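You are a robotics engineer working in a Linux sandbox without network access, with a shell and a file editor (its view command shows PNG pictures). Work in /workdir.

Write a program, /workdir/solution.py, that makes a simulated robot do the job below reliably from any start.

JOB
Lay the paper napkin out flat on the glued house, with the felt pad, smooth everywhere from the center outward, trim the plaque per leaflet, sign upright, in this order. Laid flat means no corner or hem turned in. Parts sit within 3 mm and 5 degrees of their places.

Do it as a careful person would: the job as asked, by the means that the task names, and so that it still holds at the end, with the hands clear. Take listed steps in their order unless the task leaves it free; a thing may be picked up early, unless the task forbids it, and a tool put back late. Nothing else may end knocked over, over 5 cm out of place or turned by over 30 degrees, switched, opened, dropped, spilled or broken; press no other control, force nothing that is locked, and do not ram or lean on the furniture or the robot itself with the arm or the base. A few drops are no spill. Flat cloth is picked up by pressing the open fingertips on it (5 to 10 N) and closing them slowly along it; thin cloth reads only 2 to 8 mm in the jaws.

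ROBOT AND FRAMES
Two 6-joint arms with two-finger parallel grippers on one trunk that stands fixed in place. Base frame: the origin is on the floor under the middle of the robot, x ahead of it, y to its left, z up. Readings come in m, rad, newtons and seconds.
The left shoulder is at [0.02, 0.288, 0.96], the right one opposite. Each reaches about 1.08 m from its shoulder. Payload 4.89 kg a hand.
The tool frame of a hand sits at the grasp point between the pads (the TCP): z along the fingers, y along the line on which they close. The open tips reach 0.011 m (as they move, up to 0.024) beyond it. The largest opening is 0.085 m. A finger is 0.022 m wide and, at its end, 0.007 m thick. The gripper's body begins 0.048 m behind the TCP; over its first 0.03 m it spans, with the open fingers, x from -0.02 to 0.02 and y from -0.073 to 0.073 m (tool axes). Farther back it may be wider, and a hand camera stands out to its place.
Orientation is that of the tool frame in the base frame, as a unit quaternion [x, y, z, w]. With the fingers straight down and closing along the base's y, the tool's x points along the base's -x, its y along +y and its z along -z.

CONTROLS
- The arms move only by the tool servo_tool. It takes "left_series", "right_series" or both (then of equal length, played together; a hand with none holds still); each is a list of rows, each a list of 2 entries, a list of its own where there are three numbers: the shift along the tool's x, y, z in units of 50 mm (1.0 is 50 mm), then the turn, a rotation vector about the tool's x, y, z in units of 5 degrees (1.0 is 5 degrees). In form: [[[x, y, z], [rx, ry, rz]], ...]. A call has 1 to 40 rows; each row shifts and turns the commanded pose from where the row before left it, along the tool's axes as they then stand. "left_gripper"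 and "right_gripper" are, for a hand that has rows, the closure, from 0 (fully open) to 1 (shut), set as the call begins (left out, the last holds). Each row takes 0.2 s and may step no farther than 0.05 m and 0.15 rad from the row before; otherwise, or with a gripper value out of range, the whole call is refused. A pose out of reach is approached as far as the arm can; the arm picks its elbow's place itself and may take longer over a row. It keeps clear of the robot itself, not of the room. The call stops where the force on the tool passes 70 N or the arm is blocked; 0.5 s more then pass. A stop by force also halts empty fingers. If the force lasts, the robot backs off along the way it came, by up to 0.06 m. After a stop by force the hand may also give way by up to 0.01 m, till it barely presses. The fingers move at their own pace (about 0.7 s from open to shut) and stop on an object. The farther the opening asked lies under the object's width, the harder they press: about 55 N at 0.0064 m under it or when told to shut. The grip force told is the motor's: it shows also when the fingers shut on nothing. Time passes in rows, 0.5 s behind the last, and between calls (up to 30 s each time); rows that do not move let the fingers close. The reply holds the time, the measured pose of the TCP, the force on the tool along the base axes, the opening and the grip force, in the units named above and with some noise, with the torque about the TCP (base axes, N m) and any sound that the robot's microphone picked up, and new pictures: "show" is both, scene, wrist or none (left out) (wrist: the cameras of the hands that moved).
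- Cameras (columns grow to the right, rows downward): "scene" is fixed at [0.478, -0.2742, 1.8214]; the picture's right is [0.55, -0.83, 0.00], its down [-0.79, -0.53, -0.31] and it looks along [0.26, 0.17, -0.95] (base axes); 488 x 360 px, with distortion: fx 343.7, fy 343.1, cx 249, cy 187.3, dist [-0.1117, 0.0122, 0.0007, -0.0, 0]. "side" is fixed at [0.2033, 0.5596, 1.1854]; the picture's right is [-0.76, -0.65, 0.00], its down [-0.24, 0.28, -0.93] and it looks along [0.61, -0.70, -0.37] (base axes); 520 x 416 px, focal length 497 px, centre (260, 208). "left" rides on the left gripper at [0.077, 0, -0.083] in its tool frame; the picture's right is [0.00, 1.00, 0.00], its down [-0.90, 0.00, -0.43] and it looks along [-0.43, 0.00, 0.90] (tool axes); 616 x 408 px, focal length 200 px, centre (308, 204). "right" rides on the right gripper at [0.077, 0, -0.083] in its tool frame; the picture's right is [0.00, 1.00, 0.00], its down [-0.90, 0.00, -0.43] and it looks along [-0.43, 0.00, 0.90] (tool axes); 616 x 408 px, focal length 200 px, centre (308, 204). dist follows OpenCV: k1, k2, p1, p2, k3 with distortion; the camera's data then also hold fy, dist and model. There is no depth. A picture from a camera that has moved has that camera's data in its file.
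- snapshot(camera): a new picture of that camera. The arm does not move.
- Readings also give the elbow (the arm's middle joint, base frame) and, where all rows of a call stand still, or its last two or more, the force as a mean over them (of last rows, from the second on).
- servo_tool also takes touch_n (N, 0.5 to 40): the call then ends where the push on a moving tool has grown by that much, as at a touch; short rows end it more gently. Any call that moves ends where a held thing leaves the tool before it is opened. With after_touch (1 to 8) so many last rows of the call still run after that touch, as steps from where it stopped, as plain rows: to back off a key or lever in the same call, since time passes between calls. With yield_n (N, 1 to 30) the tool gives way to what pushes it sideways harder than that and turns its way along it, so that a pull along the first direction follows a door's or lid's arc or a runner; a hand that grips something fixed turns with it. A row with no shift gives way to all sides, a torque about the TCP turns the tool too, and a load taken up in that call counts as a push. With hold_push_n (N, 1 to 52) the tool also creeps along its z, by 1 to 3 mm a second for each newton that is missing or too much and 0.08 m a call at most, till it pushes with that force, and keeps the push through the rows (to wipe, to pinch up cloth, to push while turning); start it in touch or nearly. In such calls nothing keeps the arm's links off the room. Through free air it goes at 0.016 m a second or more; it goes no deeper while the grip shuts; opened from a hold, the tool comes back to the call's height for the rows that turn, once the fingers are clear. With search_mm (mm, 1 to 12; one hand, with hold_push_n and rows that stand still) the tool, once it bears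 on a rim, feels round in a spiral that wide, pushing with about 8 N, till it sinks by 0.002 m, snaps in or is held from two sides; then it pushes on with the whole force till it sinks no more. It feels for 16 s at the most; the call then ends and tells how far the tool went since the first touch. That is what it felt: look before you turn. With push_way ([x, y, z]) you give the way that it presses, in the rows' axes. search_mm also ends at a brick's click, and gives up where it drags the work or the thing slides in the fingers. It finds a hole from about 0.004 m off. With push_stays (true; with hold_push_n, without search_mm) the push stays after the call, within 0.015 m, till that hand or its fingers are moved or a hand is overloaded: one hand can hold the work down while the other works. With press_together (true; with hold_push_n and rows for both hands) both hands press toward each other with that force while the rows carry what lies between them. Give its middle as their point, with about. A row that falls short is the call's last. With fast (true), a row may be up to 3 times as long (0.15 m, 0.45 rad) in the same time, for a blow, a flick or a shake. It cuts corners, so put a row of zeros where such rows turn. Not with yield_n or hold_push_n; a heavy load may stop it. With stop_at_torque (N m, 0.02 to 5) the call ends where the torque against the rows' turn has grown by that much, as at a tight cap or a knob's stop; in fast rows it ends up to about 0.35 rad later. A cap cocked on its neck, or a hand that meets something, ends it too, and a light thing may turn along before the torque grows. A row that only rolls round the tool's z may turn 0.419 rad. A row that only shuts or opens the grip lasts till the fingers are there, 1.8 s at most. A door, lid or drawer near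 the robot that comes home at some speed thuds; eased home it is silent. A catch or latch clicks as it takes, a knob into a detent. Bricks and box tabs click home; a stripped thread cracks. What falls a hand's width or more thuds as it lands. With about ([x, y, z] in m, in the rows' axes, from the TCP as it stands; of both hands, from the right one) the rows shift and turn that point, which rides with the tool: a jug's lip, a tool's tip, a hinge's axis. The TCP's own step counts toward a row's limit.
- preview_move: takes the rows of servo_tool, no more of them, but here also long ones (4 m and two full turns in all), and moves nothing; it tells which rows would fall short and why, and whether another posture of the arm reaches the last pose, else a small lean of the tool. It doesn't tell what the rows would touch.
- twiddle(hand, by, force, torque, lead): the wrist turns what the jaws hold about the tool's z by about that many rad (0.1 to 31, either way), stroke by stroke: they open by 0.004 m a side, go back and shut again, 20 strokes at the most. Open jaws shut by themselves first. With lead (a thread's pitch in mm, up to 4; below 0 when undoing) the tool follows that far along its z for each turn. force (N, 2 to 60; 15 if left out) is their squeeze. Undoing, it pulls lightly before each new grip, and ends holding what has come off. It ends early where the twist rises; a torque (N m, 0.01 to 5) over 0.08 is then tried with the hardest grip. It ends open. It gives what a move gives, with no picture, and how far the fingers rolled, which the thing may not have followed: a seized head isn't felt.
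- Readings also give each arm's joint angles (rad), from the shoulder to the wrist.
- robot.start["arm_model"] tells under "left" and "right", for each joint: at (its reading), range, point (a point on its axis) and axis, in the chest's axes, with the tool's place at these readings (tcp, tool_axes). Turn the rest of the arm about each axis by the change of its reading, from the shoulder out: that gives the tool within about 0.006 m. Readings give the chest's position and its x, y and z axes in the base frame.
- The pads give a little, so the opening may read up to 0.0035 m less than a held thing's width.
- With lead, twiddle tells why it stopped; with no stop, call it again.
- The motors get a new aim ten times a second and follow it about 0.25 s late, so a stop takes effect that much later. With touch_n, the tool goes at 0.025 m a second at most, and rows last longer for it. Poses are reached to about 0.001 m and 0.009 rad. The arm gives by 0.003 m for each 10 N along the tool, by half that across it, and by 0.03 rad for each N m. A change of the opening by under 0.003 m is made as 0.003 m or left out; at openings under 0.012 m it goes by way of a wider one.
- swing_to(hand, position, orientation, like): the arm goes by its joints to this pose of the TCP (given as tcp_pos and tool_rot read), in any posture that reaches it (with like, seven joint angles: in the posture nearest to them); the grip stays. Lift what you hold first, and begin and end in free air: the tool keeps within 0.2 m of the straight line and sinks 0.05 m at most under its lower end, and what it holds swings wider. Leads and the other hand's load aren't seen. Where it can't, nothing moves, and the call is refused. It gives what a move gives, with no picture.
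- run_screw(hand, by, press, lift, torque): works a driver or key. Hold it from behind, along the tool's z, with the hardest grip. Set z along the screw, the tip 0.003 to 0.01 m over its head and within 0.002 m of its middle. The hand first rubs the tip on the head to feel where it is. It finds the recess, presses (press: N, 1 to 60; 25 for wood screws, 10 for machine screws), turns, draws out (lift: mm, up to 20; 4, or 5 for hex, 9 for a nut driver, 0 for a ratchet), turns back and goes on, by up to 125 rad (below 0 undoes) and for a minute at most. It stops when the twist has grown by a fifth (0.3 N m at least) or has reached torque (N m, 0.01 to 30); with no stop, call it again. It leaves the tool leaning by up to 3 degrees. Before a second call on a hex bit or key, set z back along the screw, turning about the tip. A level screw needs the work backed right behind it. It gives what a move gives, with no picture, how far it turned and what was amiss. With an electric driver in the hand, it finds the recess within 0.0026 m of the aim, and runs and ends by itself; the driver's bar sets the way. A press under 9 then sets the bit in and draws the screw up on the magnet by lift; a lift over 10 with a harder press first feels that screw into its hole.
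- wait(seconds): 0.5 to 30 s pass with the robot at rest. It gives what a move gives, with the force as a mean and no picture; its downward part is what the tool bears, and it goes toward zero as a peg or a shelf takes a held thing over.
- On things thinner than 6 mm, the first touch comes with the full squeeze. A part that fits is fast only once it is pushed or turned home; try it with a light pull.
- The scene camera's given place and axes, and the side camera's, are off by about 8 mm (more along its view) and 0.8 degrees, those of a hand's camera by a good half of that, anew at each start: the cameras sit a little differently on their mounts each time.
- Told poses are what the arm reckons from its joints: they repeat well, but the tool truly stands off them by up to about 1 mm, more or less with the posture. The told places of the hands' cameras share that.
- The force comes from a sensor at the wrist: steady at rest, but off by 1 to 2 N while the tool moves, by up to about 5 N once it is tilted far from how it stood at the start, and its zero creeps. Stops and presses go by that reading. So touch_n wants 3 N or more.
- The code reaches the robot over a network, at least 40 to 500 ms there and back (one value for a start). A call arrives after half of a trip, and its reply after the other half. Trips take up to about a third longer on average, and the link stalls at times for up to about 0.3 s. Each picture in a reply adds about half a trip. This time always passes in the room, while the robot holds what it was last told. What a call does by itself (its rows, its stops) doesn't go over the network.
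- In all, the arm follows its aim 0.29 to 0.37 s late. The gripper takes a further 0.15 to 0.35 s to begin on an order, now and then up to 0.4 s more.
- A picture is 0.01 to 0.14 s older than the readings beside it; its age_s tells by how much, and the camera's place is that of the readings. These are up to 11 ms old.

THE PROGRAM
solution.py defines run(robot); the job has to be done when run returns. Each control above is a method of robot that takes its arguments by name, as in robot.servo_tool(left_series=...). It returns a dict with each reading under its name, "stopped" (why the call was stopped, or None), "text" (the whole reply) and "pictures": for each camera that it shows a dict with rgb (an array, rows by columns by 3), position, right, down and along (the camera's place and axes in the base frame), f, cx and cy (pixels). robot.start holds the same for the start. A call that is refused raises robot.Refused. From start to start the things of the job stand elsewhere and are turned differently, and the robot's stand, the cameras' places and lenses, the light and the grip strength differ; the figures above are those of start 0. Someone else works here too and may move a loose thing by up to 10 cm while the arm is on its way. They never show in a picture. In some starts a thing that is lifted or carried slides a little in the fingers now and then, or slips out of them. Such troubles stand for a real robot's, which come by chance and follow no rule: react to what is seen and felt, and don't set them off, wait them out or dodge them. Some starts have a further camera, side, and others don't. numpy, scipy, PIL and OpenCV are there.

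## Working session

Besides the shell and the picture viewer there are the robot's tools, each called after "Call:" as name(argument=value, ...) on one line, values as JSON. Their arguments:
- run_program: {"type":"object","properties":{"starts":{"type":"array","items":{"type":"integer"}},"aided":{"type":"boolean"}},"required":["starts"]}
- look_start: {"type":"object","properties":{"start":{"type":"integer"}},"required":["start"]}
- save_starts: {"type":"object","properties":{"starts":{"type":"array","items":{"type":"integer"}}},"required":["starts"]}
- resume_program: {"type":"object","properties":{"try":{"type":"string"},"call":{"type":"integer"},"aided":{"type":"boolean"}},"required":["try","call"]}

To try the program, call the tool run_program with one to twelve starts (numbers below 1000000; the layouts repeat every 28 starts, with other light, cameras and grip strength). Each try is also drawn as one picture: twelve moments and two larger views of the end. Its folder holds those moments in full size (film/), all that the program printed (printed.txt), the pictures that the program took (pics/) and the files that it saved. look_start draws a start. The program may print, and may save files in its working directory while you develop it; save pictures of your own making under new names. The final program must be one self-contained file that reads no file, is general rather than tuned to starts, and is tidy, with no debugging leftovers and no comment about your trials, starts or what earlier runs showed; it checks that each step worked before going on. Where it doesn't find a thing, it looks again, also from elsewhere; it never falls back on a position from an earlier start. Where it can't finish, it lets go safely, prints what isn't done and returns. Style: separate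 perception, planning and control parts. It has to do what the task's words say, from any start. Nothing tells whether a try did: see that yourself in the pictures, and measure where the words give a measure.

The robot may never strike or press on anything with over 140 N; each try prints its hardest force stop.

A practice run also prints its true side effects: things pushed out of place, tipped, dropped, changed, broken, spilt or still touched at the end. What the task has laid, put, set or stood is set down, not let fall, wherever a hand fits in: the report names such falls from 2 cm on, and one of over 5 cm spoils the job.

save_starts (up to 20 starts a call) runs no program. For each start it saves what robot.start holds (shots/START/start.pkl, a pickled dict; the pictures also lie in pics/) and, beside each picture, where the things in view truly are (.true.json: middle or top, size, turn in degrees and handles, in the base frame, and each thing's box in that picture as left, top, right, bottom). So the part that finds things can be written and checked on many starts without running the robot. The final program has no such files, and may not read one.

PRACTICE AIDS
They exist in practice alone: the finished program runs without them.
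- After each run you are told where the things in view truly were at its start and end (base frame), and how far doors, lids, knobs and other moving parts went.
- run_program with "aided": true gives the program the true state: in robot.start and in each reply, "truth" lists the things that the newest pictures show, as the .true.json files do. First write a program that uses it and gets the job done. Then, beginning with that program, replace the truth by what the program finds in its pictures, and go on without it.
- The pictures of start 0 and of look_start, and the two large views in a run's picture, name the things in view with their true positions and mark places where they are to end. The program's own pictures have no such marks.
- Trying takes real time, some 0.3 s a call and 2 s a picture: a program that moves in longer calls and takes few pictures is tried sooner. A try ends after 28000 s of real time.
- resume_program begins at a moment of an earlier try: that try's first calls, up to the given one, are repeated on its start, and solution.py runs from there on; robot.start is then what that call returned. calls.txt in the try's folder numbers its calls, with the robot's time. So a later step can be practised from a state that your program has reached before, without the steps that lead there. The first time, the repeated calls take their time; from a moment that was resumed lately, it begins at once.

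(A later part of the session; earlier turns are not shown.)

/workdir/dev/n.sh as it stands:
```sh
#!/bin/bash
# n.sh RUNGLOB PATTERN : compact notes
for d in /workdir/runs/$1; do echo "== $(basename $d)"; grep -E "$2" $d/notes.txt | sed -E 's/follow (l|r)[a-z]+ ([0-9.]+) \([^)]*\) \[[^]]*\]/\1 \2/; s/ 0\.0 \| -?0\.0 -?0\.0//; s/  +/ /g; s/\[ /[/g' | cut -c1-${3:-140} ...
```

```bash
cd /workdir; cat notes.txt | head -50; ls -lt --time-style=full-iso runs | head -30 | awk '{print $6,$7,$9}'; ls runs/065_start13; cat dev/x_true.py dev/x_path.py dev/x_1.py
```

```text
  
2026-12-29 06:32:40.535642008 074_start13
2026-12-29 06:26:37.183624638 073_start13
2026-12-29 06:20:16.463606437 072_start7
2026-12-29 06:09:44.599576230 071_start13
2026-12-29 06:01:57.931553920 070_start13
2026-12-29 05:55:43.759536032 069_start13
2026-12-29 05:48:42.807515908 068_start7
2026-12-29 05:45:10.779505772 067_start7
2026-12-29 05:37:00.823482349 066_start7
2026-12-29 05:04:01.499387725 065_start10
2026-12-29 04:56:38.855366564 065_start13
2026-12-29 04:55:17.471362673 065_start7
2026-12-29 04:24:12.319273507 064_start2
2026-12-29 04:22:48.055269479 064_start15
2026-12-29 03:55:22.223190798 063_start5
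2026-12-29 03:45:23.779162188 062_start5
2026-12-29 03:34:24.135130653 061_start15
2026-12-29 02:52:56.843011745 060_start8
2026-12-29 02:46:44.866993962 059_start5
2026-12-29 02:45:24.470990119 059_start3
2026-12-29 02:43:13.950983879 058_start3
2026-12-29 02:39:36.070973463 058_start5
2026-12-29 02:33:24.246955687 057_start3
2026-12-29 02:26:23.418935569 057_start5
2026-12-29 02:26:19.046935360 057_start8
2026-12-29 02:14:25.710901258 056_start3
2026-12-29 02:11:32.982893001 056_start13
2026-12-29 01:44:24.194815135 055_start3
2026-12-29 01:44:24.146815132 055_start5
calls.txt
film
film.png
log.pkl
notes.txt
pics
printed.txt
solution.py
# truth-driven stand-ins for the perception, for experiments that may be resumed
def true_all(robot):
    seen={}
    for cam in('scene',):
        for k,t in enumerate(robot.snapshot(camera=cam).get('truth',[])):
            if t['name'] in NAMES: seen.setdefault(t['name'],[]).append(t)
    return seen
def nap(hands=None):
    ROBOT.snapshot(camera='scene'); s=napkin_truth()[4:]
    if not s: ROBOT.snapshot(camera='left'); s=napkin_truth()[4:]
    if not s: ROBOT.snapshot(camera='right'); s=napkin_truth()[4:]
    return s
def true_now(shape,near):
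    for cam in('scene','left','right'):
        T=[truth_pose(t) for t in ROBOT.snapshot(camera=cam).get('truth',[]) if NAMES.get(t['name']) is shape]
        if T: return min(T,key=lambda p:distance(p,near))
    return near
class TrueHands(Hands):
    def __init__(s,robot):
        global ROBOT; ROBOT=robot
        st=dict(robot.start); st.update(robot.servo_tool(left_series=[STILL]) if 'left_tcp_pos' not in st else {})
        st.setdefault('arm_model',MODEL); st.setdefault('chest position',CHEST)
        st['pictures']={h:robot.snapshot(camera=h)['pictures'][h] for h in HANDS}; robot.start=st
        Hands.__init__(s,robot)
        for a in s.arms.values(): a.eye.wood=np.array([0.28,0.45])
        seen=true_all(robot); P=truth_pose(seen['plaque'][0])
        loose=[Thing(NAMES[n],truth_pose(t)) for n in seen if n!='plaque' for t in seen[n]]
        inland=Area((0.62,-0.4),(0.9,0.4),0.005).points.reshape(-1,2)
        s.bench=Bench({h:P for h in HANDS},loose,np.array([[2.,2.,0.8]]),inland)
        s.planner=Planner(s.bench,{h:a.kinematics for h,a in s.arms.items()})
    def locate(s,thing,side=None):
        p=true_now(thing.shape,thing.pose); thing.pose=nearest_turned([p@t for t in thing.shape.turns],thing.pose)
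        if thing.shape is NAPKIN: thing.pose[2,3]=s.bench.floor_at(p[:3,3])
    def still_there(s,arm,thing): s.locate(thing); return True
    def check_hold(s,arm): pass
    def follow_plaque(s,side=None,height=.21):
        P=true_now(HOUSE,s.bench.plaque['left']); s.bench.plaque={h:P for h in HANDS}; return P,None
class TruePaperer(Paperer):
    def __init__(s,hands):
        Paperer.__init__(s,hands); s.print=True
        if s.napkin.pose[2,3]>TABLE+.02: s.bench.loose.remove(s.napkin)
    def inspect(s,side=None):
        P=s.hands.follow_plaque()[0]; s.hands.locate(s.napkin); s.lies=inverse(raised(P,HOUSE_TOP))@s.napkin.pose; s.flat=True
        note('inspect',nap()); return True
    def photo(s,side='left'):
        s.hands.look_on(s.bench.plaque['left'][:3,3]+HOUSE_TOP*UP,0.16,side); note('photo',nap())
def pad_in_hand(H,p,side='left'):
    arm=H.arms[side]; T=true_now(PAD,arm.pose); T=nearest_turned([T@t for t in PAD.turns],arm.pose@inverse(on_fingertips(5.1*MM*UP,0,0,28*MM)))
    tool=on_fingertips(5.1*MM*UP,0,0,28*MM); guess=arm.pose@inverse(tool); d=(T-guess)[:3,3]*(1-UP)
    tool=inverse(shifted(guess,d))@arm.pose; note('pad off',d/MM,arm.opening,arm.squeeze)
    arm.grasp=Grasp(side,p.pad,GRIPS[PAD][0],tool,0.028,0.048,light=True); return arm
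def path(p,arm,pts,N=4,speed=.022,log=1,hop=15*MM,settle=1.4):
    pts=np.array(pts,float)*MM; start=p.hand_at(arm,pts[0])
    arm.move(raised(start,hop),.1); arm.move(raised(start,.003),.05); arm.press(N,settle)
    for k,q in enumerate(pts[1:]):
        goal=shifted(arm.pose,(p.hand_at(arm,q)-arm.pose)[:3,3]*(1-UP)); arm.press_along(N,arm.rows_to(goal,speed))
        if log and (k+1)%log==0: note('  to',q/MM,np.array(arm.reading('ft_force')),nap())
    arm.rise(hop); note('end',pts[-1]/MM,nap())
C=(0,-12)
def hand_for(p,arm,spot,way):
    pad=p.bench.plaque[arm.side]@upright(*np.array(spot)*MM,HOUSE_TOP+NAPKIN.height,heading(way)+90)
    want=0 if abs((p.bench.plaque[arm.side][:2,:2]@way)[1])>.7 else (-90 if arm.side=='left' else 90)
    return nearest_turned([pad@t@arm.grasp.tool for t in PAD.turns],pose_of(rotation=hand_down(want)))
def hold(p,holder,spot,way,spread=80,N=6):
    H=p.hands; pose=p.bench.plaque[holder.side]@on_fingertips(np.append(np.array(spot)*MM,HOUSE_TOP),heading(-np.array(way)),-62,spread*MM)
    H.travel(holder,raised(pose,HOVER),spread*MM,.15); holder.move(raised(pose,7*MM),.05,within=1*MM); holder.feel_to(raised(pose,-.01),3); holder.press(N,1.0,push_stays=True)
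    note('hold',spot,feel(holder,pose),nap())
def lanes(p,arm,way,hspot,L,N=4,speed=.022,spread=80):
    H=p.hands; holder=H.arms[other_hand(arm.side)]; way=np.array(way,float)
    aside=raised(hand_for(p,arm,np.array(C)+60*way,way),HOVER); arm.move(raised(arm.pose,max(aside[2,3]-arm.pose[2,3],0)),.1); arm.move(aside,.12)
    hold(p,holder,hspot,way,spread)
    for a,b in L:
        start=hand_for(p,arm,a,way); arm.move(raised(start,.015),.1); arm.move(raised(start,.003),.05); arm.press(N,1.2); s=nap()
        goal=shifted(arm.pose,(hand_for(p,arm,b,way)-arm.pose)[:3,3]*(1-UP)); arm.press_along(N,arm.rows_to(goal,speed)); f=np.array(arm.reading('ft_force'))
        arm.rise(.015); note('   dn',s); note(a,b,f,nap())
    arm.move(aside,.1); holder.rise(HOVER,.05); note('off',nap())
def flicks(p,arm,ends,s=10,N=4,speed=.022,settle=1.2):
    for e in ends:
        e=np.array(e,float); d=e-C; a=e-s*unit(d) if np.linalg.norm(d)>1 else e
        start=p.hand_at(arm,a*MM); arm.move(raised(start,.022),.1); arm.move(raised(start,.003),.05); arm.press(N,settle); t=nap()
        if s and a is not e:
            goal=shifted(arm.pose,(p.hand_at(arm,e*MM)-start)[:3,3]*(1-UP)); arm.press_along(N,arm.rows_to(goal,speed))
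        arm.rise(.022); note(e,t[t.index('L'):t.index(' z')],'>',nap())
ENDS=[C,(0,28),(0,-55),(22,-12),(-22,-12),(22,25),(-22,-58),(-22,25),(22,-58),(0,64),(42,-62),(-42,0),(42,0),(-42,-62)]
def run(robot):
    H=TrueHands(robot); p=TruePaperer(H); arm=pad_in_hand(H,p); note(nap())
    for N,v,sg in [(4,.12,1),(4,.12,-1),(1.2,.022,1),(1.2,.022,-1),(12,.05,1),(12,.05,-1),(4,.003,1)]:
        start=p.hand_at(arm,np.array([-6*sg,-35])*MM); arm.move(raised(start,.015),.1); arm.move(raised(start,.003),.05); arm.press(N,1.6)
        goal=shifted(arm.pose,(p.hand_at(arm,np.array([(18 if v>.01 else 4)*sg,-35])*MM)-start)[:3,3]*(1-UP)); arm.press_along(N,arm.rows_to(goal,v)); f=feel(arm,goal)
        arm.rise(.015); note(N,v,sg,f,arm.squeeze,nap())
    p.photo()
```

```bash
cd /workdir; dev/n.sh '065_start13' '.' 170 | head -90; ls start0/pics; nproc; uptime
```

```text
== 065_start13
 29 p11 calib left 0.67 [-0.8 -0.8 0.0 yaw-0.5 tilt0]
 53 p16 calib right 0.57 [-1.4 1.2 0.0 yaw-0.4 tilt0]
 53 p16 [('napk', '[-0.7 -0.5 0.0 yaw0.3 tiltNone]'), ('felt', '[-0.5 0.0 0.0 yaw0.3 tilt0]'), ('chim', '[-0.5 2.2 0.0 yaw-0.2 tilt0]'), ('star', '[-0.5 1.2 0.0 yaw-0.4 t
 67 p17 again napkin None [('0.87', '[-0.5 -0.3 0.0 yaw0.3 tiltNone]'), ('0.32', '[-85.9 -0.2 0.0 yaw-179.7 tiltNone]')]
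 69 p18 there napkin 0.84 (0.2 0.3 -0.0) [-0.2 -0.5 0.0 yaw0.2 tiltNone]
 72 p19 there napkin 0.81 (-0.0 0.1 0.0) [-0.2 -0.5 0.0 yaw0.3 tiltNone]
 86 p19 pinch left 0.0015 [0.4 0. 1.8] rot0.2 F[-0.8 0. 6.1] 
 112 p20 l 0.58 nap d[-2.6 -1.1] rot-2 L[0 1 -4 0] z[0 0 1 2] top9 open1.0
 112 p20 PRINT 0.68 flaw 0.57 (-3.1 -1.8 -3.0)
 121 p20 shift [0.3 0.2 2.1] rot0.1 F[-1. 0.6 4.6] 
 124 p21 l 0.56 nap d[-0.1 0.6] rot1 L[0 2 -3 1] z[0 0 5 10] top15 open1.0
 124 p21 PRINT 0.66 flaw 0.65 (-1.0 1.3 1.3)
 127 p22 again felt pad None [('0.95', '[-1.0 0.0 0.0 yaw-0.3 tilt0]')]
 127 p22 fetch felt pad left Grip(x=0, y=0, yaw=0, width=28, tips=5.1, cost=0.0) lean -0 cost 0.1 
 131 p23 there felt pad 0.95 (0.3 -0.1 0.7) [-0.9 0.3 0.0 yaw0.4 tilt0]
 134 p24 there felt pad 0.90 (0.6 0.3 -0.4) [-1.2 0.9 0.0 yaw0.0 tilt0]
 137 p24 gentle 27.20 0.0281 2.0
 139 p24 grip 0.0281 2.6 [0.7 -0.8 0. ] rot0.5 F[-0.7 0.2 2.9] 
 140 p25 held felt pad 0.81 0.90 (1.2 0.3 -0.1 | -0.0 -0.0 -0.0) (0.7 0.0 -1.1 | 0.0 -2.8 0.5)
 140 p25 true [-0.7 0.3 0.3 yaw-1.0 tilt0]
 144 p26 held felt pad 0.65 0.74 (0.3 -0.5 -0.0 | 0.0 -0.0 1.9) (0.9 -0.2 0.1 | 0.2 -4.1 1.1)
 144 p26 true [-1.4 -0.5 0.6 yaw1.6 tilt0]
 149 p26 dab [0. -12.] [0.3 0.1 -0.2] rot0.4 F[-1. 0. 3.8] 3.5
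 155 p26 dab [21.5 -19.3] [0.1 -0.4 -0.1] rot0.4 F[-1.1 0.5 4.2] 2.5
 161 p26 dab [-21.5 -19.3] [0.1 0. -0.1] rot0.5 F[-1.3 0.1 4. ] 3.0
 167 p26 dab [21.5 3. ] [-0.1 -0.4 -0.3] rot0.3 F[-1.3 0.2 3.7] 3.3
 173 p26 dab [-21.5 3. ] [0. -0.2 -0. ] rot0.5 F[-0.8 0.2 4.1] 3.1
 179 p26 dab [10.8 15. ] [0.4 -0.6 -0.1] rot0.3 F[-0.7 1.1 3.9] 3.1
 185 p26 dab [-10.8 15. ] [0.5 0. 0.1] rot0.4 F[-1.4 0.8 4. ] 3.2
 191 p26 dab [0. -41.5] [0.6 -0.7 -0. ] rot0.3 F[-1. 0.1 4.3] 3.6
 197 p26 dab [21.5 -41.5] [0.6 -0.6 0.2] rot0.3 F[-1.1 0.4 4.8] 3.1
 203 p26 dab [-21.5 -41.5] [0.7 0.1 -0.2] rot0.2 F[-1. 0.4 4.3] 3.2
 209 p26 dab [0. 27.] [1. 0. -0.2] rot0.3 F[-1. 0.2 3.8] 2.7
 230 p26 [0.1 -0.6 -0.2] rot0.5 F[-0.4 -1.9 3.1] 3.0
 231 p27 stroke [-43. -11.7] [2.4 3.4 6. ] nap d[-1.7 0.5] rot2 L[-1 -10 -12 -1] z[4 3 1 10] top11 open1.0
 239 p27 [1.4 -0.9 -0.2] rot0.7 F[0.7 -2. 3.2] 2.7
 240 p28 stroke [-43. -41.3] [1.8 2.8 5.4] nap d[-1.8 -0. ] rot2 L[-1 -8 -16 -2] z[4 0 1 11] top11 open0.99
 248 p28 [-0.3 -1.7 -0.2] rot0.3 F[-1.1 -2.7 5.1] 2.8
 249 p29 stroke [-43. 18.] [1.7 2.7 5.6] nap d[-3.1 -0.4] rot1 L[-4 -9 -17 -2] z[2 3 0 10] top14 open0.97
 258 p29 [-0.6 0.1 -0.4] rot0.2 F[1.5 -1.4 4.5] 2.6
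 259 p30 stroke [-43. -71.] [1.4 2.6 6.4] nap d[-2.9 -0.5] rot2 L[-4 -8 -19 -2] z[0 3 0 13] top13 open0.95
 268 p30 [-1.2 -0.3 -0.1] rot0.2 F[-2.1 -1.3 3.8] 3.3
 269 p31 stroke [-28.7 34. ] [1.5 2.4 7.1] nap d[-2.7 -0.5] rot2 L[-4 -8 -20 -2] z[0 3 0 12] top13 open0.96
 277 p31 [-0. 0.2 -0. ] rot0.5 F[1.7 -0.6 3.9] 2.5
 278 p32 stroke [-14.3 -71. ] [1.6 2.7 6.1] nap d[-2.3 -0.2] rot2 L[-5 -8 -20 -3] z[1 2 0 12] top12 open0.95
 287 p32 [-0.7 -0.9 0.1] rot0.4 F[-2.3 -0.9 3.2] 2.8
 288 p33 stroke [-14.3 50. ] [1.5 2.5 5.5] nap d[-2.3 -0.2] rot2 L[-5 -8 -20 -4] z[1 2 0 9] top12 open0.96
 297 p33 [-0.7 0.7 -0.2] rot0.2 F[-2. -1.1 4. ] 2.8
 298 p34 stroke [-6. 66.] [1.2 2.6 5.6] nap d[-2.4 0. ] rot2 L[-5 -9 -20 -4] z[1 2 0 9] top12 open0.96
 308 p35 l 0.66 nap d[-3.5 0.1] rot2 L[-7 -13 -23 -4] z[1 4 1 8] top14 open0.93
 308 p35 PRINT 0.52 flaw 0.48 (-6.1 2.0 2.8)
 308 p35 half True
 313 p36 held felt pad 0.91 0.92 (-0.7 0.2 -0.1 | 0.0 -0.0 -0.9) (-0.9 0.3 -1.1 | -0.0 -2.5 -1.1)
 313 p36 true [-0.6 -0.7 -0.1 yaw0.8 tilt0]
 328 p37 again felt pad None [('0.92', '[-1.1 1.4 0.0 yaw0.7 tilt0]')]
 328 p37 fetch felt pad right Grip(x=0, y=0, yaw=0, width=28, tips=5.1, cost=0.0) lean -0 cost 0.0 
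 330 p38 there felt pad 0.97 (0.3 -0.0 -0.3) [-1.4 1.5 0.0 yaw0.4 tilt0]
 333 p39 there felt pad 0.80 (0.6 0.1 0.3) [-2.0 1.4 0.0 yaw0.7 tilt0]
 335 p39 gentle 27.20 0.0281 1.2
 338 p39 grip 0.0281 2.1 [0.7 0.5 -1. ] rot0.5 F[-0.1 -0.1 2.8] 
 339 p40 held felt pad 0.82 0.88 (-1.3 -2.1 -0.1 | 0.0 -0.0 -0.5) (-0.7 -1.6 -0.5 | 0.2 -4.5 -1.0)
 339 p40 true [-0.3 1.3 -0.5 yaw0.1 tilt0]
 343 p41 held felt pad 0.88 0.98 (-0.0 -0.1 -0.1 | -0.0 -0.0 0.4) (0.9 0.2 -0.3 | -0.0 -5.4 0.5)
 343 p41 true [-0.9 1.5 0.0 yaw0.1 tilt0]
 363 p41 [-0.5 -0.2 -0.5] rot0.5 F[-0.1 1.7 3.4] 2.0
 364 p42 stroke [43. -11.7] [-0.7 -1.7 7.6] nap d[-3.5 0.3] rot2 L[-5 -14 -20 -2] z[0 5 0 3] top15 open0.95
 372 p42 [0.5 2.3 -0.6] rot0.2 F[0.9 2.6 5.8] 1.8
 374 p43 stroke [43. -41.3] [-0.1 -1.6 5.2] nap d[-3.5 0.3] rot2 L[-5 -13 -19 -2] z[0 2 0 3] top12 open0.96
 382 p43 [-1. 1. -0.6] rot0.2 F[-1. 1.6 4.1] 2.6
 384 p44 stroke [43. 18.] [-0.6 -1.2 5.6] nap d[-3.3 0.6] rot2 L[-6 -14 -18 -3] z[0 2 5 3] top13 open0.96
 392 p44 [0.6 -0.6 -0.6] rot0.6 F[1.4 0.8 3.3] 2.5
 394 p45 stroke [43. -71.] [-0.3 -1.8 6.1] nap d[-3.5 0.3] rot2 L[-7 -13 -18 -3] z[0 2 4 3] top12 open0.96
 402 p45 [-1.9 1.7 -0.7] rot0.3 F[-1.9 1.1 4.5] 2.4
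 403 p46 stroke [28.7 34. ] [0.5 -1.3 5.5] nap d[-3. 0.3] rot2 L[-6 -12 -18 -2] z[0 2 2 2] top12 open0.96
 411 p46 [1.3 -0.3 -0.6] rot0.5 F[2.2 0.7 5.5] 2.1
 413 p47 stroke [14.3 -71. ] [-1. -1. 6.] nap d[-3.9 1. ] rot3 L[-5 -17 -18 -2] z[0 8 7 3] top12 open0.96
 422 p47 [-1.2 -0.2 -0.6] rot0.2 F[-2.1 0.4 4. ] 2.3
 423 p48 stroke [14.3 50. ] [0.1 -1.4 5.4] nap d[-4.4 1.6] rot3 L[-6 -16 -19 -3] z[0 10 5 2] top13 open0.95
 433 p49 r 0.67 nap d[-3.7 1.5] rot3 L[-5 -16 -21 -3] z[0 9 5 7] top12 open0.94
 433 p49 PRINT 0.48 flaw 0.81 (-5.8 2.0 3.8)
 434 p50 r 0.63 nap d[-3.7 1.5] rot3 L[-5 -16 -21 -3] z[0 9 5 7] top12 open0.94
 434 p50 PRINT 0.48 flaw 0.78 (-5.8 2.7 3.5)
 434 p50 half True
 438 p51 held felt pad 0.85 0.85 (-0.1 0.1 -0.1 | 0.0 -0.0 -0.4) (-0.7 0.2 -1.2 | -0.0 -1.5 -0.2)
 438 p51 true [-0.8 1.3 0.1 yaw-0.1 tilt0]
 455 p52 again felt pad None [('0.95', '[-1.0 -0.2 0.0 yaw0.1 tilt0]')]
 455 p52 fetch felt pad left Grip(x=0, y=0, yaw=0, width=28, tips=5.1, cost=0.0) lean -0 cost 0.1 
 457 p53 there felt pad 0.92 (0.1 0.1 0.1) [-1.1 -0.4 0.0 yaw0.2 tilt0]
 461 p54 there felt pad 0.83 (0.5 0.0 0.0) [-1.6 -0.4 0.0 yaw0.2 tilt0]
000_left.json
000_left.png
000_right.json
000_right.png
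000_scene.json
000_scene.png
000_side.json
000_side.png
2
 06:38:05 up  4:54,  0 users,  load average: 0.00, 0.00, 0.00
```

```bash
cd /workdir; ls runs | tr '\n' ' '; dev/n.sh '050*' 'nap|L\[' 150 | head -120
```

```text
002_start1 004_start0 005_start0 006_start0 007_start0 008_start0 009_start0 010_start0 011_start12 011_start3 011_start4 011_start5 011_start6 011_start8 012_start1 012_start3 012_start4 012_start5 012_start6 012_start8 013_start1 013_start3 013_start4 013_start5 013_start6 013_start8 014_start3 014_start5 014_start8 015_start8 016_start8 017_start8 018_start1 018_start4 018_start5 019_start8 020_start8 021_start8 022_start8 023_start8 024_start8 025_start1 025_start4 025_start5 026_start1 026_start4 026_start5 027_start8 028_start8 029_start8 030_start8 031_start8 032_start1 032_start12 032_start4 032_start5 032_start6 032_start8 033_start1 033_start12 033_start29 033_start3 033_start31 033_start32 033_start33 033_start34 033_start4 033_start5 033_start6 033_start8 034_start1 034_start12 034_start3 034_start4 034_start5 034_start6 034_start8 035_start6 036_start6 037_start6 038_start6 039_start6 040_start6 041_start6 042_start6 043_start1 043_start4 043_start5 043_start8 044_start5 045_start5 046_start0 046_start2 047_start35 047_start37 047_start38 047_start42 047_start43 047_start49 047_start59 047_start69 048_start3 049_start5 050_start3 050_start5 050_start9 051_start1 051_start3 051_start4 051_start5 051_start6 051_start8 052_start1 052_start12 052_start13 052_start3 052_start4 052_start5 052_start6 052_start8 053_start3 054_start13 054_start3 054_start5 055_start12 055_start13 055_start3 055_start5 056_start13 056_start3 057_start3 057_start5 057_start8 058_start3 058_start5 059_start3 059_start5 060_start8 061_start15 062_start5 063_start5 064_start15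 064_start2 065_start10 065_start13 065_start7 066_start7 067_start7 068_start7 069_start13 070_start13 071_start13 072_start7 073_start13 074_start13 == 050_start3
 81 p17 locate napkin [('0.84', '[0.7 0.3 0.0 yaw0.3 tiltNone]'), ('0.33', '[-75.5 0.3 0.0 yaw-179.8 tiltNone]')]
 84 p18 there napkin 0.83 (0.1 0.2 0.1) [1.0 0.2 0.0 yaw0.5 tiltNone]
 88 p19 there napkin 0.82 (-0.0 -0.2 -0.1) [0.8 0.3 0.0 yaw0.4 tiltNone]
 109 p20 lifted 0.0015 nap d[-213.8 -34.2] rot6 L[-40 -5 -2 -6] z[49 55 53 51] top85 open0.84
 113 p21 over 0.0015 nap d[-6.6 -9. ] rot8 L[-39 -6 -4 -7] z[49 56 52 51] top85 open0.86
 119 p22 low 0.0015 nap d[-6.4 -7.5] rot8 L[-29 0 -5 1] z[-3 3 0 -2] top21 open1.0
 132 p23 l 0.63 nap d[-2.2 -4.8] rot4 L[-15 -3 -1 1] z[5 20 0 0] top20 open1.0
 167 p29 l 0.53 nap d[-2.7 -2.3] rot5 L[-18 -6 -3 -1] z[14 27 10 6] top27 open1.0
 182 p31 l 0.57 nap d[-2.6 -1.3] rot3 L[-19 -9 -7 -3] z[11 28 15 12] top28 open0.98
 197 p33 l 0.58 nap d[-2.6 -1. ] rot2 L[-19 -10 -7 -3] z[11 28 16 12] top28 open0.97
 384 p35 l 0.66 nap d[0.2 -3.3] rot-0 L[-15 -11 -6 0] z[4 4 1 2] top4 open1.0
 402 p37 hold [-0.3 -0.2 0.8] rot0.3 F[1.4 -0.2 5.4] nap d[0.2 -3.3] rot-0 L[-15 -11 -6 0] z[4 2 0 2] top4 open1.0
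 414 p38 stroke [-44. -3.5] [-0.3 -0.3 -0.8] rot0.4 F[0.2 -2. 3.8] 2.0 [1.6 0. 5.8] nap d[0.4 -3. ] rot-0 L[-15 -11 -6 -1] z[5 2 0 3] top6 open1.0
 425 p39 stroke [-44. -27.] [-0.3 -0.2 -1. ] rot0.4 F[0.2 -1.3 3.2] 2.9 [1.5 0.3 5.6] nap d[0.4 -3. ] rot-0 L[-15 -11 -6 0] z[6 3 0 3] top6 open1.0
 436 p40 stroke [-44. 20.] [0. -1. -0.9] rot0.3 F[-1.4 -0.8 3.2] 2.7 [1.4 0.1 5.8] nap d[0.4 -3. ] rot-0 L[-15 -11 -6 0] z[6 3 0 3] top6 open1.0
 448 p41 stroke [-44. -50.5] [0.9 0.2 -1. ] rot0.2 F[2. -2. 5.] 2.9 [1.2 0.4 5.8] nap d[0.6 -3. ] rot-0 L[-15 -11 -7 -1] z[3 3 0 5] top5 open1.0
 460 p42 stroke [-44. -74.] [0.2 0.8 -0.9] rot0.5 F[1.6 -1.1 3.5] 2.6 [1.2 0.3 6. ] nap d[0.6 -3. ] rot-0 L[-15 -11 -7 -3] z[5 3 0 6] top6 open1.0
 472 p43 stroke [-29.3 36.3] [-0.1 -0.9 -1. ] rot0.2 F[-1.9 -0.5 3.8] 3.0 [1.2 0.3 7.9] nap d[0.8 -3. ] rot0 L[-15 -10 -9 -4] z[6 4 0 5] top9 open1.0
 483 p44 stroke [-14.7 -74. ] [1.7 0.5 -1.1] rot0.2 F[2.2 0.6 3.1] 2.8 [1.3 -0.1 5.4] nap d[0.9 -3.3] rot0 L[-15 -10 -10 -3] z[4 3 0 5] top5 open0.99
 496 p45 stroke [-14.7 52.7] [-1. -0.3 -0.8] rot0.3 F[-2.6 -0.2 5.6] 2.8 [1.6 0. 5.7] nap d[1.1 -3. ] rot0 L[-15 -10 -10 -4] z[5 3 0 5] top7 open0.99
 509 p46 stroke [-8. 69.] [0.7 0.4 -1.2] rot0.1 F[-1.8 -0.8 3.8] 2.7 [1.6 0.2 6.6] nap d[1.1 -3. ] rot0 L[-15 -10 -10 -4] z[5 4 0 5] top6 open0.99
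 533 p48 l 0.69 nap d[1. -3.3] rot-0 L[-16 -11 -10 -4] z[5 4 2 5] top6 open0.99
 573 p54 hold [0.2 0.5 0.3] rot0.5 F[1.6 1.2 6.2] nap d[0.9 -3. ] rot-0 L[-16 -11 -9 -3] z[5 4 2 1] top6 open0.99
 586 p55 stroke [44. -3.5] [0.1 1.3 -0.7] rot0.7 F[-0.7 2.7 4.3] 2.2 [2.3 0.8 5.8] nap d[0.9 -2.3] rot0 L[-16 -8 -7 -3] z[5 4 2 1] top6 open0.99
 597 p56 stroke [44. -27.] [0.2 1. -0.7] rot0.1 F[0.1 2.9 3.4] 2.4 [2.3 0.8 6.1] nap d[0.9 -2.3] rot0 L[-15 -8 -8 -3] z[4 3 3 1] top5 open0.99
 610 p57 stroke [44. 20.] [0.8 1.2 -0.8] rot0.5 F[-0.5 2.2 3.3] 2.4 [2.6 0.7 5.9] nap d[1.1 -2.5] rot0 L[-15 -9 -8 -3] z[5 3 4 1] top5 open0.99
 622 p58 stroke [44. -50.5] [0.8 1.1 -0.6] rot0.2 F[0.6 2.2 2.8] 1.8 [2.2 0.7 6.1] nap d[1.1 -2.5] rot0 L[-15 -9 -8 -3] z[4 4 4 1] top5 open0.99
 634 p59 stroke [44. -74.] [-0.7 0.4 -0.8] rot0.2 F[1.4 1.7 3.3] 2.2 [2.1 0.8 6.1] nap d[0.8 -2.5] rot0 L[-16 -9 -8 -3] z[5 5 4 1] top5 open0.99
 645 p60 stroke [29.3 36.3] [0.4 0.3 -0.7] rot0.3 F[-2.3 1.8 5.2] 2.6 [2.6 0.2 5.9] nap d[0.7 -2.3] rot0 L[-16 -8 -8 -3] z[5 7 3 1] top7 open0.98
 657 p61 stroke [14.7 -74. ] [2.1 0.1 -0.7] rot0.7 F[2.4 0.5 5.2] 2.0 [1.4 0.6 6.3] nap d[0.4 -2.3] rot0 L[-15 -8 -8 -3] z[6 6 4 1] top7 open0.99
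 670 p62 stroke [14.7 52.7] [-0.4 0.7 -0.7] rot0.4 F[-2.5 1.1 4.9] 2.2 [2.2 0.6 5.9] nap d[0.2 -2.3] rot0 L[-15 -8 -9 -3] z[5 7 7 1] top8 open0.97
 683 p63 stroke [8. 69.] [0.3 -0.2 -0.9] rot0.5 F[-2.6 0.3 4.2] 2.1 [2.8 0.8 5.9] nap d[-0.2 -2. ] rot0 L[-15 -8 -11 -4] z[6 7 9 1] top9 open0.97
 750 p70 l 0.70 nap d[-0.1 -2.3] rot1 L[-15 -8 -12 -5] z[7 7 9 5] top9 open0.96
== 050_start5
 68 p17 locate napkin [('0.83', '[1.3 0.3 0.0 yaw0.2 tiltNone]'), ('0.31', '[-80.2 0.4 0.0 yaw-179.7 tiltNone]')]
 71 p18 there napkin 0.81 (-0.1 -0.9 0.1) [0.5 0.5 0.0 yaw0.3 tiltNone]
 75 p19 there napkin 0.73 (-0.1 0.5 0.1) [1.0 0.6 0.0 yaw0.4 tiltNone]
 87 p20 lifted 0.0018 nap d[-202.8 -32.3] rot-8 L[-52 -22 -12 -3] z[45 38 49 49] top85 open0.71
 90 p21 over 0.0018 nap d[7.3 -9.1] rot-10 L[-52 -22 -12 -2] z[45 38 45 50] top85 open0.71
 93 p22 low 0.0018 nap d[7.9 -4.7] rot-6 L[-22 -12 -6 1] z[1 12 -2 0] top22 open0.95
 108 p23 l 0.63 nap d[1.6 -2.4] rot1 L[-17 -8 -2 1] z[16 18 0 0] top19 open1.0
 140 p29 l 0.55 nap d[0.6 2.3] rot2 L[-24 -11 -2 -2] z[34 33 7 4] top34 open1.0
 152 p31 l 0.55 nap d[0.8 2.3] rot2 L[-23 -12 -2 -2] z[34 32 6 4] top34 open1.0
 163 p33 l 0.55 nap d[1.5 2.1] rot1 L[-23 -11 -2 -2] z[35 30 6 5] top35 open1.0
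 324 p35 l 0.60 nap d[1.4 -2.5] rot1 L[-15 -4 -2 1] z[5 2 0 8] top8 open1.0
 336 p37 l 0.61 nap d[1.4 -2.5] rot1 L[-15 -4 -2 1] z[5 2 0 8] top8 open1.0
 347 p39 l 0.60 nap d[1.4 -2.5] rot1 L[-15 -4 -2 1] z[5 2 0 8] top8 open1.0
 359 p41 l 0.60 nap d[1.4 -2.5] rot1 L[-15 -4 -2 1] z[5 2 0 8] top8 open1.0
 373 p43 hold [0.4 0.3 0.7] rot0.2 F[-0.6 2. 4.9] nap d[1.4 -2.7] rot1 L[-16 -3 -2 1] z[5 1 0 8] top8 open1.0
 384 p44 stroke [-44. -3.5] [-0.3 -0.7 0.1] rot0.7 F[-0.1 -1.4 5.2] 3.3 [-0.9 1.7 5.2] nap d[1.3 -2.2] rot1 L[-15 -3 -2 1] z[5 1 1 9] top9 open1.0
 393 p45 stroke [-44. -27.] [1.3 -0.9 -0. ] rot0.6 F[1.1 -0.5 3.1] 2.6 [-0.6 1.8 6.7] nap d[1.1 -2.5] rot1 L[-14 -3 -3 0] z[4 1 1 10] top10 open1.0
 402 p46 stroke [-44. 20.] [0.6 0.1 0.1] rot0.3 F[-0.7 -1.1 3.4] 2.6 [-0.5 2. 4.6] nap d[1.4 -2. ] rot1 L[-14 -3 -3 0] z[4 1 2 9] top9 open1.0
 412 p47 stroke [-44. -50.5] [1.1 0. -0.2] rot0.6 F[1. -0.5 3. ] 2.4 [-0.7 1.9 6.2] nap d[1.3 -2.5] rot2 L[-14 -4 -5 -3] z[1 1 2 9] top9 open1.0
 422 p48 stroke [-44. -74.] [1.4 -0.2 -0.1] rot0.2 F[2.4 0.1 3.3] 3.1 [-0.9 1.7 6.6] nap d[1.8 -2.9] rot3 L[-14 -4 -8 -5] z[2 1 2 10] top10 open1.0
 433 p49 stroke [-29.3 36.3] [-0.5 -1. 0.1] rot0.3 F[-1.2 -0.8 3.1] 2.7 [1.5 1.7 6.4] nap d[1.9 -2.9] rot2 L[-14 -3 -7 -4] z[2 1 2 7] top7 open1.0
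 443 p50 stroke [-14.7 -74. ] [1.2 -0. -0.2] rot0.2 F[2.1 0.1 4.1] 2.5 [-0.6 2.1 4.8] nap d[1.6 -2.9] rot2 L[-13 -3 -7 -4] z[0 1 2 7] top7 open1.0
 453 p51 stroke [-14.7 52.7] [-1.2 -0.3 -0.2] rot0.3 F[-1.3 1. 3. ] 2.5 [-0.5 1.8 7. ] nap d[1.5 -3.2] rot2 L[-13 -5 -12 -4] z[0 1 1 7] top7 open1.0
 464 p52 stroke [-8. 69.] [-0.2 -0.3 -0.2] rot0.3 F[-2.2 0.9 4.2] 3.3 [0.6 1.6 5.9] nap d[1.2 -2.7] rot2 L[-13 -5 -12 -4] z[0 1 1 7] top7 open1.0
 487 p54 l 0.69 nap d[1.1 -3. ] rot2 L[-13 -6 -13 -4] z[0 3 1 7] top7 open1.0
 522 p60 hold [0.8 0.1 1. ] rot0.3 F[0.3 -1.1 5.3] nap d[0.8 -2.7] rot2 L[-13 -6 -11 -3] z[0 3 1 0] top5 open1.0
 531 p61 stroke [44. -3.5] [0.1 0.7 -0.7] rot0.7 F[-0.1 2.8 3.9] 1.5 [0.4 -1.4 5.7] nap d[1.1 -2.7] rot1 L[-13 -5 -11 -2] z[0 3 0 0] top5 open0.99
 540 p62 stroke [44. -27.] [-0.1 0.4 -0.8] rot0.4 F[0.8 1.5 3.3] 2.0 [1.8 -2.2 5.3] nap d[1. -2.7] rot2 L[-14 -6 -11 -3] z[0 5 2 0] top5 open0.99
 550 p63 stroke [44. 20.] [-0.8 0.2 -0.7] rot0.5 F[0.5 1.7 3.3] 1.8 [0. -1.6 6.8] nap d[0.7 -2.5] rot1 L[-13 -6 -12 -2] z[0 5 6 0] top6 open0.99
 559 p64 stroke [44. -50.5] [0.1 1.1 -0.7] rot0.4 F[1.4 1.5 3.4] 2.0 [-0.2 -1.7 5.7] nap d[0.9 -2.5] rot1 L[-13 -6 -11 -2] z[0 5 2 0] top5 open0.99
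 570 p65 stroke [44. -74.] [1.7 1.3 -0.8] rot0.3 F[1.7 1.5 3.6] 2.3 [-0.2 -1.9 5.3] nap d[1. -2.7] rot2 L[-14 -6 -11 -3] z[0 4 2 0] top4 open0.99
 579 p66 stroke [29.3 36.3] [-0.5 -0. -0.6] rot0.4 F[-1.3 1.5 4.2] 1.9 [0.2 -1.7 5.4] nap d[0.9 -2.5] rot1 L[-13 -6 -11 -2] z[0 4 2 0] top4 open0.99
 589 p67 stroke [14.7 -74. ] [2.1 -0.1 -0.7] rot0.7 F[1.7 0.2 3.2] 2.0 [-0.5 -1.6 5.2] nap d[0.9 -2.5] rot1 L[-13 -6 -11 -2] z[0 6 3 0] top6 open0.99
 600 p68 stroke [14.7 52.7] [-1.1 0.4 -0.7] rot0.2 F[-1.8 0. 3.1] 1.7 [1. -0.6 6.5] nap d[0.5 -2.7] rot2 L[-13 -6 -12 -3] z[0 5 7 0] top7 open0.99
 612 p69 stroke [8. 69.] [-0.2 1.3 -0.7] rot0.6 F[-2.1 0.3 3.7] 2.2 [0.6 -1.6 7.2] nap d[0.7 -2.5] rot1 L[-13 -6 -12 -2] z[0 6 5 0] top6 open0.99
 668 p76 l 0.68 nap d[0.8 -2.7] rot2 L[-13 -6 -13 -3] z[0 5 5 6] top6 open0.99
== 050_start9
 71 p17 locate napkin [('0.84', '[1.2 -0.4 0.0 yaw0.2 tiltNone]'), ('0.34', '[-76.9 -0.2 0.0 yaw-179.8 tiltNone]')]
 73 p18 there napkin 0.81 (0.4 -0.1 -0.1) [1.1 -0.8 0.0 yaw0.1 tiltNone]
 75 p19 there napkin 0.80 (-0.4 -0.4 0.2) [0.7 -0.4 0.0 yaw0.2 tiltNone]
 98 p20 lifted 0.0016 nap d[127. -216.9] rot97 L[-35 -9 -14 -7] z[53 52 46 43] top85 open0.77
 102 p21 over 0.0016 nap d[-1. -10.9] rot5 L[-35 -9 -17 -13] z[50 63 41 33] top84 open0.74
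 107 p22 low 0.0016 nap d[-16.4 -16.1] rot20 L[-40 1 -9 -15] z[3 3 0 -4] top26 open0.87
 119 p23 l 0.69 nap d[-12.7 -15.3] rot15 L[-34 0 -5 -8] z[6 2 0 -3] top21 open0.93
 153 p29 l 0.68 nap d[-15. 42.1] rot22 L[-37 -57 -7 -21] z[17 12 7 6] top17 open0.7
 174 p31 l 0.72 nap d[42.2 -65.3] rot12 L[-46 -69 -16 -47] z[16 -3 8 4] top16 open0.49
 192 p33 l 0.71 nap d[45.9 -66.7] rot3 L[-46 -70 -16 -46] z[15 -7 6 4] top15 open0.47
 356 p35 l 0.78 nap d[71.7 -62. ] rot21 L[-49 -70 -42 -53] z[-8 -4 3 1] top3 open0.39
 372 p37 l 0.77 nap d[71.7 -62. ] rot21 L[-49 -70 -42 -53] z[-8 -4 3 1] top3 open0.39
 389 p39 l 0.77 nap d[71.7 -62. ] rot21 L[-49 -70 -42 -53] z[-8 -4 3 1] top3 open0.39
 405 p41 l 0.77 nap d[71.7 -62. ] rot21 L[-49 -70 -42 -53] z[-8 -4 3 1] top3 open0.39
 421 p43 hold [0. 0.3 -0.9] rot0.2 F[-0.5 -1. 6. ] nap d[71.4 -62.3] rot21 L[-48 -70 -42 -52] z[-8 -4 3 1] top3 open0.38
 432 p44 stroke [-14.7 -74. ] [0.6 -1.8 -1.4] rot0.3 F[0.7 -3.3 4. ] 21.0 [-0.5 -0.8 6. ] nap d[71.4 -62.3] rot21 L[-48 -70 -42 -52] z[-8 -4 3 1] top3
 444 p45 stroke [14.7 -74. ] [-0. -2.2 -1.6] rot0.4 F[1.4 -3.7 4.2] 21.0 [-0.6 -1. 5.4] nap d[71.7 -62. ] rot21 L[-49 -70 -42 -53] z[-8 -4 3 1] top3 o
 456 p46 stroke [44. -74.] [-0.3 -1.3 -1.5] rot0.3 F[1.9 -2.1 2.7] 20.5 [-0.4 -1.4 6. ] nap d[80.2 -76.7] rot37 L[-45 -70 -49 -55] z[-13 -4 -1 13] top
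 467 p47 stroke [-44. -74.] [-1.4 -1. -1.6] rot0.2 F[-1.2 -1.9 3.2] 21.0 [-0.5 -0.9 5.9] nap d[77.5 -74.8] rot33 L[-46 -70 -40 -54] z[-10 -4 0 0] top2
 479 p48 stroke [44. -50.5] [1.8 -1.4 -1.6] rot0.5 F[2.6 -2.5 4.7] 20.6 [-0.8 -1. 6.2] nap d[77.5 -74.8] rot33 L[-46 -70 -40 -54] z[-10 -4 0 0] top2 o
 489 p49 stroke [-44. -50.5] [-0.4 -1.4 -1.5] rot0.4 F[-2.2 -2.1 3.8] 20.8 [-0.5 -1. 5.6] nap d[77.5 -74.8] rot33 L[-46 -70 -40 -54] z[-10 -4 0 0] top
 500 p50 stroke [44. -27.] [1.2 -1.4 -1.5] rot0.3 F[3.2 -2.4 4.3] 22.0 [-0.7 -1.2 5.9] nap d[77.5 -74.8] rot33 L[-46 -70 -40 -54] z[-10 -4 0 0] top2 o
 510 p51 stroke [-44. -27.] [-1. -0.6 -1.6] rot0.1 F[-1.7 -1. 3. ] 21.2 [-0.7 -1.2 5.7] nap d[77.5 -74.8] rot33 L[-46 -70 -40 -54] z[-10 -4 0 0] top2 
 520 p52 stroke [44. -20.] [1.2 -0.4 -1.4] rot0.5 F[3.8 -0.9 4.6] 21.4 [-0.3 -1.1 5.4] nap d[77.5 -74.8] rot33 L[-46 -70 -40 -54] z[-10 -4 0 0] top2 o
 531 p53 stroke [-44. -20.] [-1.9 -0.3 -1.5] rot0.3 F[-2.7 -1.5 5.4] 20.8 [-0.3 -1. 5.3] nap d[77.5 -74.8] rot33 L[-46 -70 -40 -54] z[-10 -4 0 0] top2
 556 p55 l 0.80 nap d[77.5 -74.8] rot33 L[-46 -70 -40 -54] z[-10 -4 0 0] top2 open0.38
 595 p61 hold [0.2 -0.3 0. ] rot0.2 F[0.6 -1.8 6.5] nap d[77.5 -74.8] rot33 L[-46 -70 -40 -54] z[-10 -4 0 0] top2 open0.38
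 607 p62 stroke [0. 69.] [-0.5 -0.4 -3.5] rot0.4 F[0.6 2. 2.8] 18.5 [0.5 -1.9 6.7] nap d[77.5 -74.8] rot33 L[-46 -70 -40 -54] z[-10 -4 0 0] top2 open0
 619 p63 stroke [14.7 52.7] [-0.4 2. -3.8] rot0.4 F[0.5 2.6 3.9] 19.7 [0.2 -1.9 6.9] nap d[77.5 -74.8] rot33 L[-46 -70 -40 -54] z[-10 -4 0 0] top2 ope
 629 p64 stroke [-14.7 52.7] [0.6 0.8 -3.9] rot0.3 F[0.1 1.6 1.9] 19.7 [0.6 -1.7 6.8] nap d[77.5 -74.8] rot33 L[-46 -70 -40 -54] z[-10 -4 0 0] top2 op
 640 p65 stroke [-29.3 36.3] [-0.9 1.3 -3.9] rot0.5 F[-0.7 2.2 3.4] 20.0 [0.9 -1.7 6.5] nap d[77.5 -74.8] rot33 L[-46 -70 -40 -54] z[-10 -4 0 0] top2 
 650 p66 stroke [29.3 36.3] [0.1 0.6 -4. ] rot0.4 F[0.6 1.9 2.3] 22.3 [2.1 -0.6 6.6] nap d[77.5 -74.8] rot33 L[-46 -70 -40 -54] z[-10 -4 0 0] top2 ope
 660 p67 stroke [-44. 20.] [-1.2 0.9 -4.2] rot0.5 F[-2. 1.6 3.5] 22.2 [2.4 -0.9 6.7] nap d[77.5 -74.8] rot33 L[-46 -70 -40 -54] z[-10 -4 0 0] top2 ope
 670 p68 stroke [44. 20.] [1.4 0.5 -4.1] rot0.1 F[1.2 1.5 2.3] 21.6 [2.7 -1.2 6.4] nap d[77.5 -74.8] rot33 L[-46 -70 -40 -54] z[-10 -4 0 0] top2 open0
 679 p69 stroke [44. -3.5] [1.6 -0.2 -4.1] rot0.3 F[2.2 0.1 2. ] 22.4 [0.9 -1.6 6.7] nap d[77.5 -74.8] rot33 L[-46 -70 -40 -54] z[-10 -4 0 0] top2 ope
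 689 p70 stroke [-44. -3.5] [-1.6 0.9 -4.2] rot0.4 F[-1.6 1.5 2.7] 22.5 [0.8 -1.7 5.3] nap d[77.5 -74.8] rot33 L[-46 -70 -40 -54] z[-10 -4 0 0] top2 o
 745 p77 l 0.80 nap d[77.5 -74.8] rot33 L[-46 -70 -40 -54] z[-10 -4 0 0] top2 open0.38
```

View /workdir/start0/pics/000_scene.png

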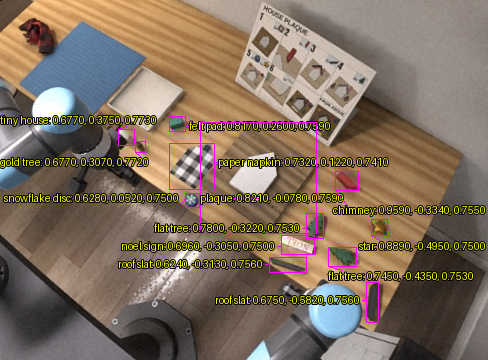

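```bash
cd /workdir; grep -n -A28 -E "def (dabs|pat|dab|touch_down|smooth)\b" runs/050_start5/solution.py | cut -c1-150 | head -150; grep -c . runs/050_start5/calls.txt; sed -n '150,175p' runs/050_start5/calls.txt | cut -c1-200
```

```text
1037:    def dabs(self):
1038-        """Spots in rings round the centre that pat the whole napkin down, the innermost first."""
1039-        ends = along_outline(self.RIM, 50 * MM) - self.CENTRE
1040-        spots = [0 * ends[0], *(share * end for share in (0.5, 0.88) for end in ends)]
1041-        return self.CENTRE + sorted(spots, key=np.linalg.norm)
1042-
1043-    def strokes(self, side):
1044-        """The ends of a hand's strokes from the centre, those straight away from the holder first."""
1045-        outward, ends = self.toward(side), along_outline(self.RIM, 30 * MM) - self.CENTRE
1046-        ends = ends[ends @ outward > -12 * MM]
1047-        ends += np.maximum(8 * MM - ends @ outward, 0)[:, None] * outward
1048-        return self.CENTRE + sorted(ends, key=lambda end: -unit(end) @ outward)
1049-
1050-    def aims(self, side, spots):
1051-        poses = [self.pad_at(side, spot) for spot in (self.CENTRE, *spots)]
1052-        return aims_at(PAD, *poses, hands=(side,))
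1053-
1054-    def holding(self, side):
1055-        """The pose of a hand that lies low on its own side, its spread fingertips on the napkin."""
1056-        outward = self.toward(side)
1057-        spot = np.array([0, -20 * MM]) + outward * (43 * MM if abs(outward[0]) > 0.5 else 46 * MM)
1058-        axes = hand_down(np.degrees(np.arctan2(outward[1], outward[0])), -62)
1059-        tips = axes @ [-11 * MM, 0, tip_reach(SPREAD)]
1060-        return self.bench.plaque[side] @ pose_of([*spot, HOUSE_TOP] - tips, axes)
1061-
1062-
1063-# ======================================================================================
1064-# Control
1065-# ======================================================================================
--
1461:    def touch_down(self, arm, pose, force, hop=25 * MM):
1462-        arm.move(raised(pose, hop), 0.1)
1463-        arm.move(raised(pose, 3 * MM), 0.05)
1464-        arm.press(force, 1.4)
1465-
1466-    def pinch_up(self, arm, grasp):
1467-        """Gathers a fold of the napkin between the fingertips; tells whether they have it."""
1468-        self.hands.travel(arm, raised(self.napkin.pose @ grasp.tool, 45 * MM), GATHER, 0.15)
1469-        for height in (9 * MM, 6 * MM):
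1470-            if not self.hands.still_there(arm, self.napkin):
1471-                return False
1472-            arm.move(raised(self.napkin.pose @ grasp.tool, height), 0.05, within=0.7 * MM)
1473-        arm.feel_to(raised(self.napkin.pose @ grasp.tool, -10 * MM), 3)
1474-        arm.press(5, 1.2)
1475-        for opening in (GATHER * 2 / 3, GATHER / 3, 0):
1476-            arm.press(5, 0.6, opening=opening)
1477-        arm.grasp = grasp
1478-        note("pinch", arm.side, arm.opening, feel(arm, self.napkin.pose @ grasp.tool))
1479-        if not arm.holds:
1480-            self.hands.let_go(arm, grasp)
1481-        return arm.grasp is not None
1482-
1483:    def smooth(self):
1484-        plan = Smoothing(self.bench)
1485-        arm = self.hands.fetch(self.pad, plan.aims("left", [*plan.strokes("left"), *plan.dabs()]))
1486-        self.home = self.pad.pose
1487-        self.true_up(arm, plan)
1488-        self.pat_down(arm, plan)
1489-        self.inspect(arm.side)
1490-        self.true_up(arm, plan)
1491-        self.rub_half(arm, plan)
1492-        aims = plan.aims("right", plan.strokes("right"))
1493-        self.hands.set_down(arm, self.planner.stopovers(self.pad, aims))
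1494-        self.inspect(arm.side)
1495-        arm = self.hands.fetch(self.pad, aims)
1496-        self.rub_half(arm, plan)
1497-        aims = aims_at(PAD, self.home)
1498-        if self.planner.best_aim(arm.grasp, aims)[0] > 3:
1499-            self.hands.set_down(arm, self.planner.stopovers(self.pad, aims))
1500-            arm = self.hands.fetch(self.pad, aims)
1501-        self.hands.set_down(arm, aims)
1502-        self.inspect(arm.side)
1503-
1504-    def hand_at(self, arm, plan, spot):
1505-        """The pose of the hand when the pad in it rests on a spot of the house."""
1506-        poses = [plan.pad_at(arm.side, spot) @ turn @ arm.grasp.tool for turn in PAD.turns]
1507-        return min(poses, key=lambda pose: angle_between(pose, arm.pose))
1508-
1509-    def bring_over(self, arm, plan, spots):
1510-        aim = self.planner.best_aim(arm.grasp, plan.aims(arm.side, spots))[1]
1511-        self.hands.travel(arm, raised(aim.poses[0] @ arm.grasp.tool, HOVER), speed=0.12)
415
150 238.5 s servo_tool
151 239.6 s servo_tool
152 241.3 s servo_tool
153 242.8 s servo_tool
154 244.9 s servo_tool
155 246.2 s servo_tool
156 247.3 s servo_tool
157 249.1 s servo_tool
158 250.6 s servo_tool
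159 252.7 s servo_tool
160 254.0 s servo_tool
161 255.1 s servo_tool
162 256.8 s servo_tool
163 258.3 s servo_tool
164 260.4 s servo_tool
165 261.8 s servo_tool
166 262.8 s servo_tool
167 264.7 s servo_tool
168 266.2 s servo_tool
169 268.3 s servo_tool
170 269.6 s servo_tool
171 270.7 s servo_tool
172 272.4 s servo_tool
173 273.9 s servo_tool
174 276.0 s servo_tool
175 277.3 s servo_tool
```

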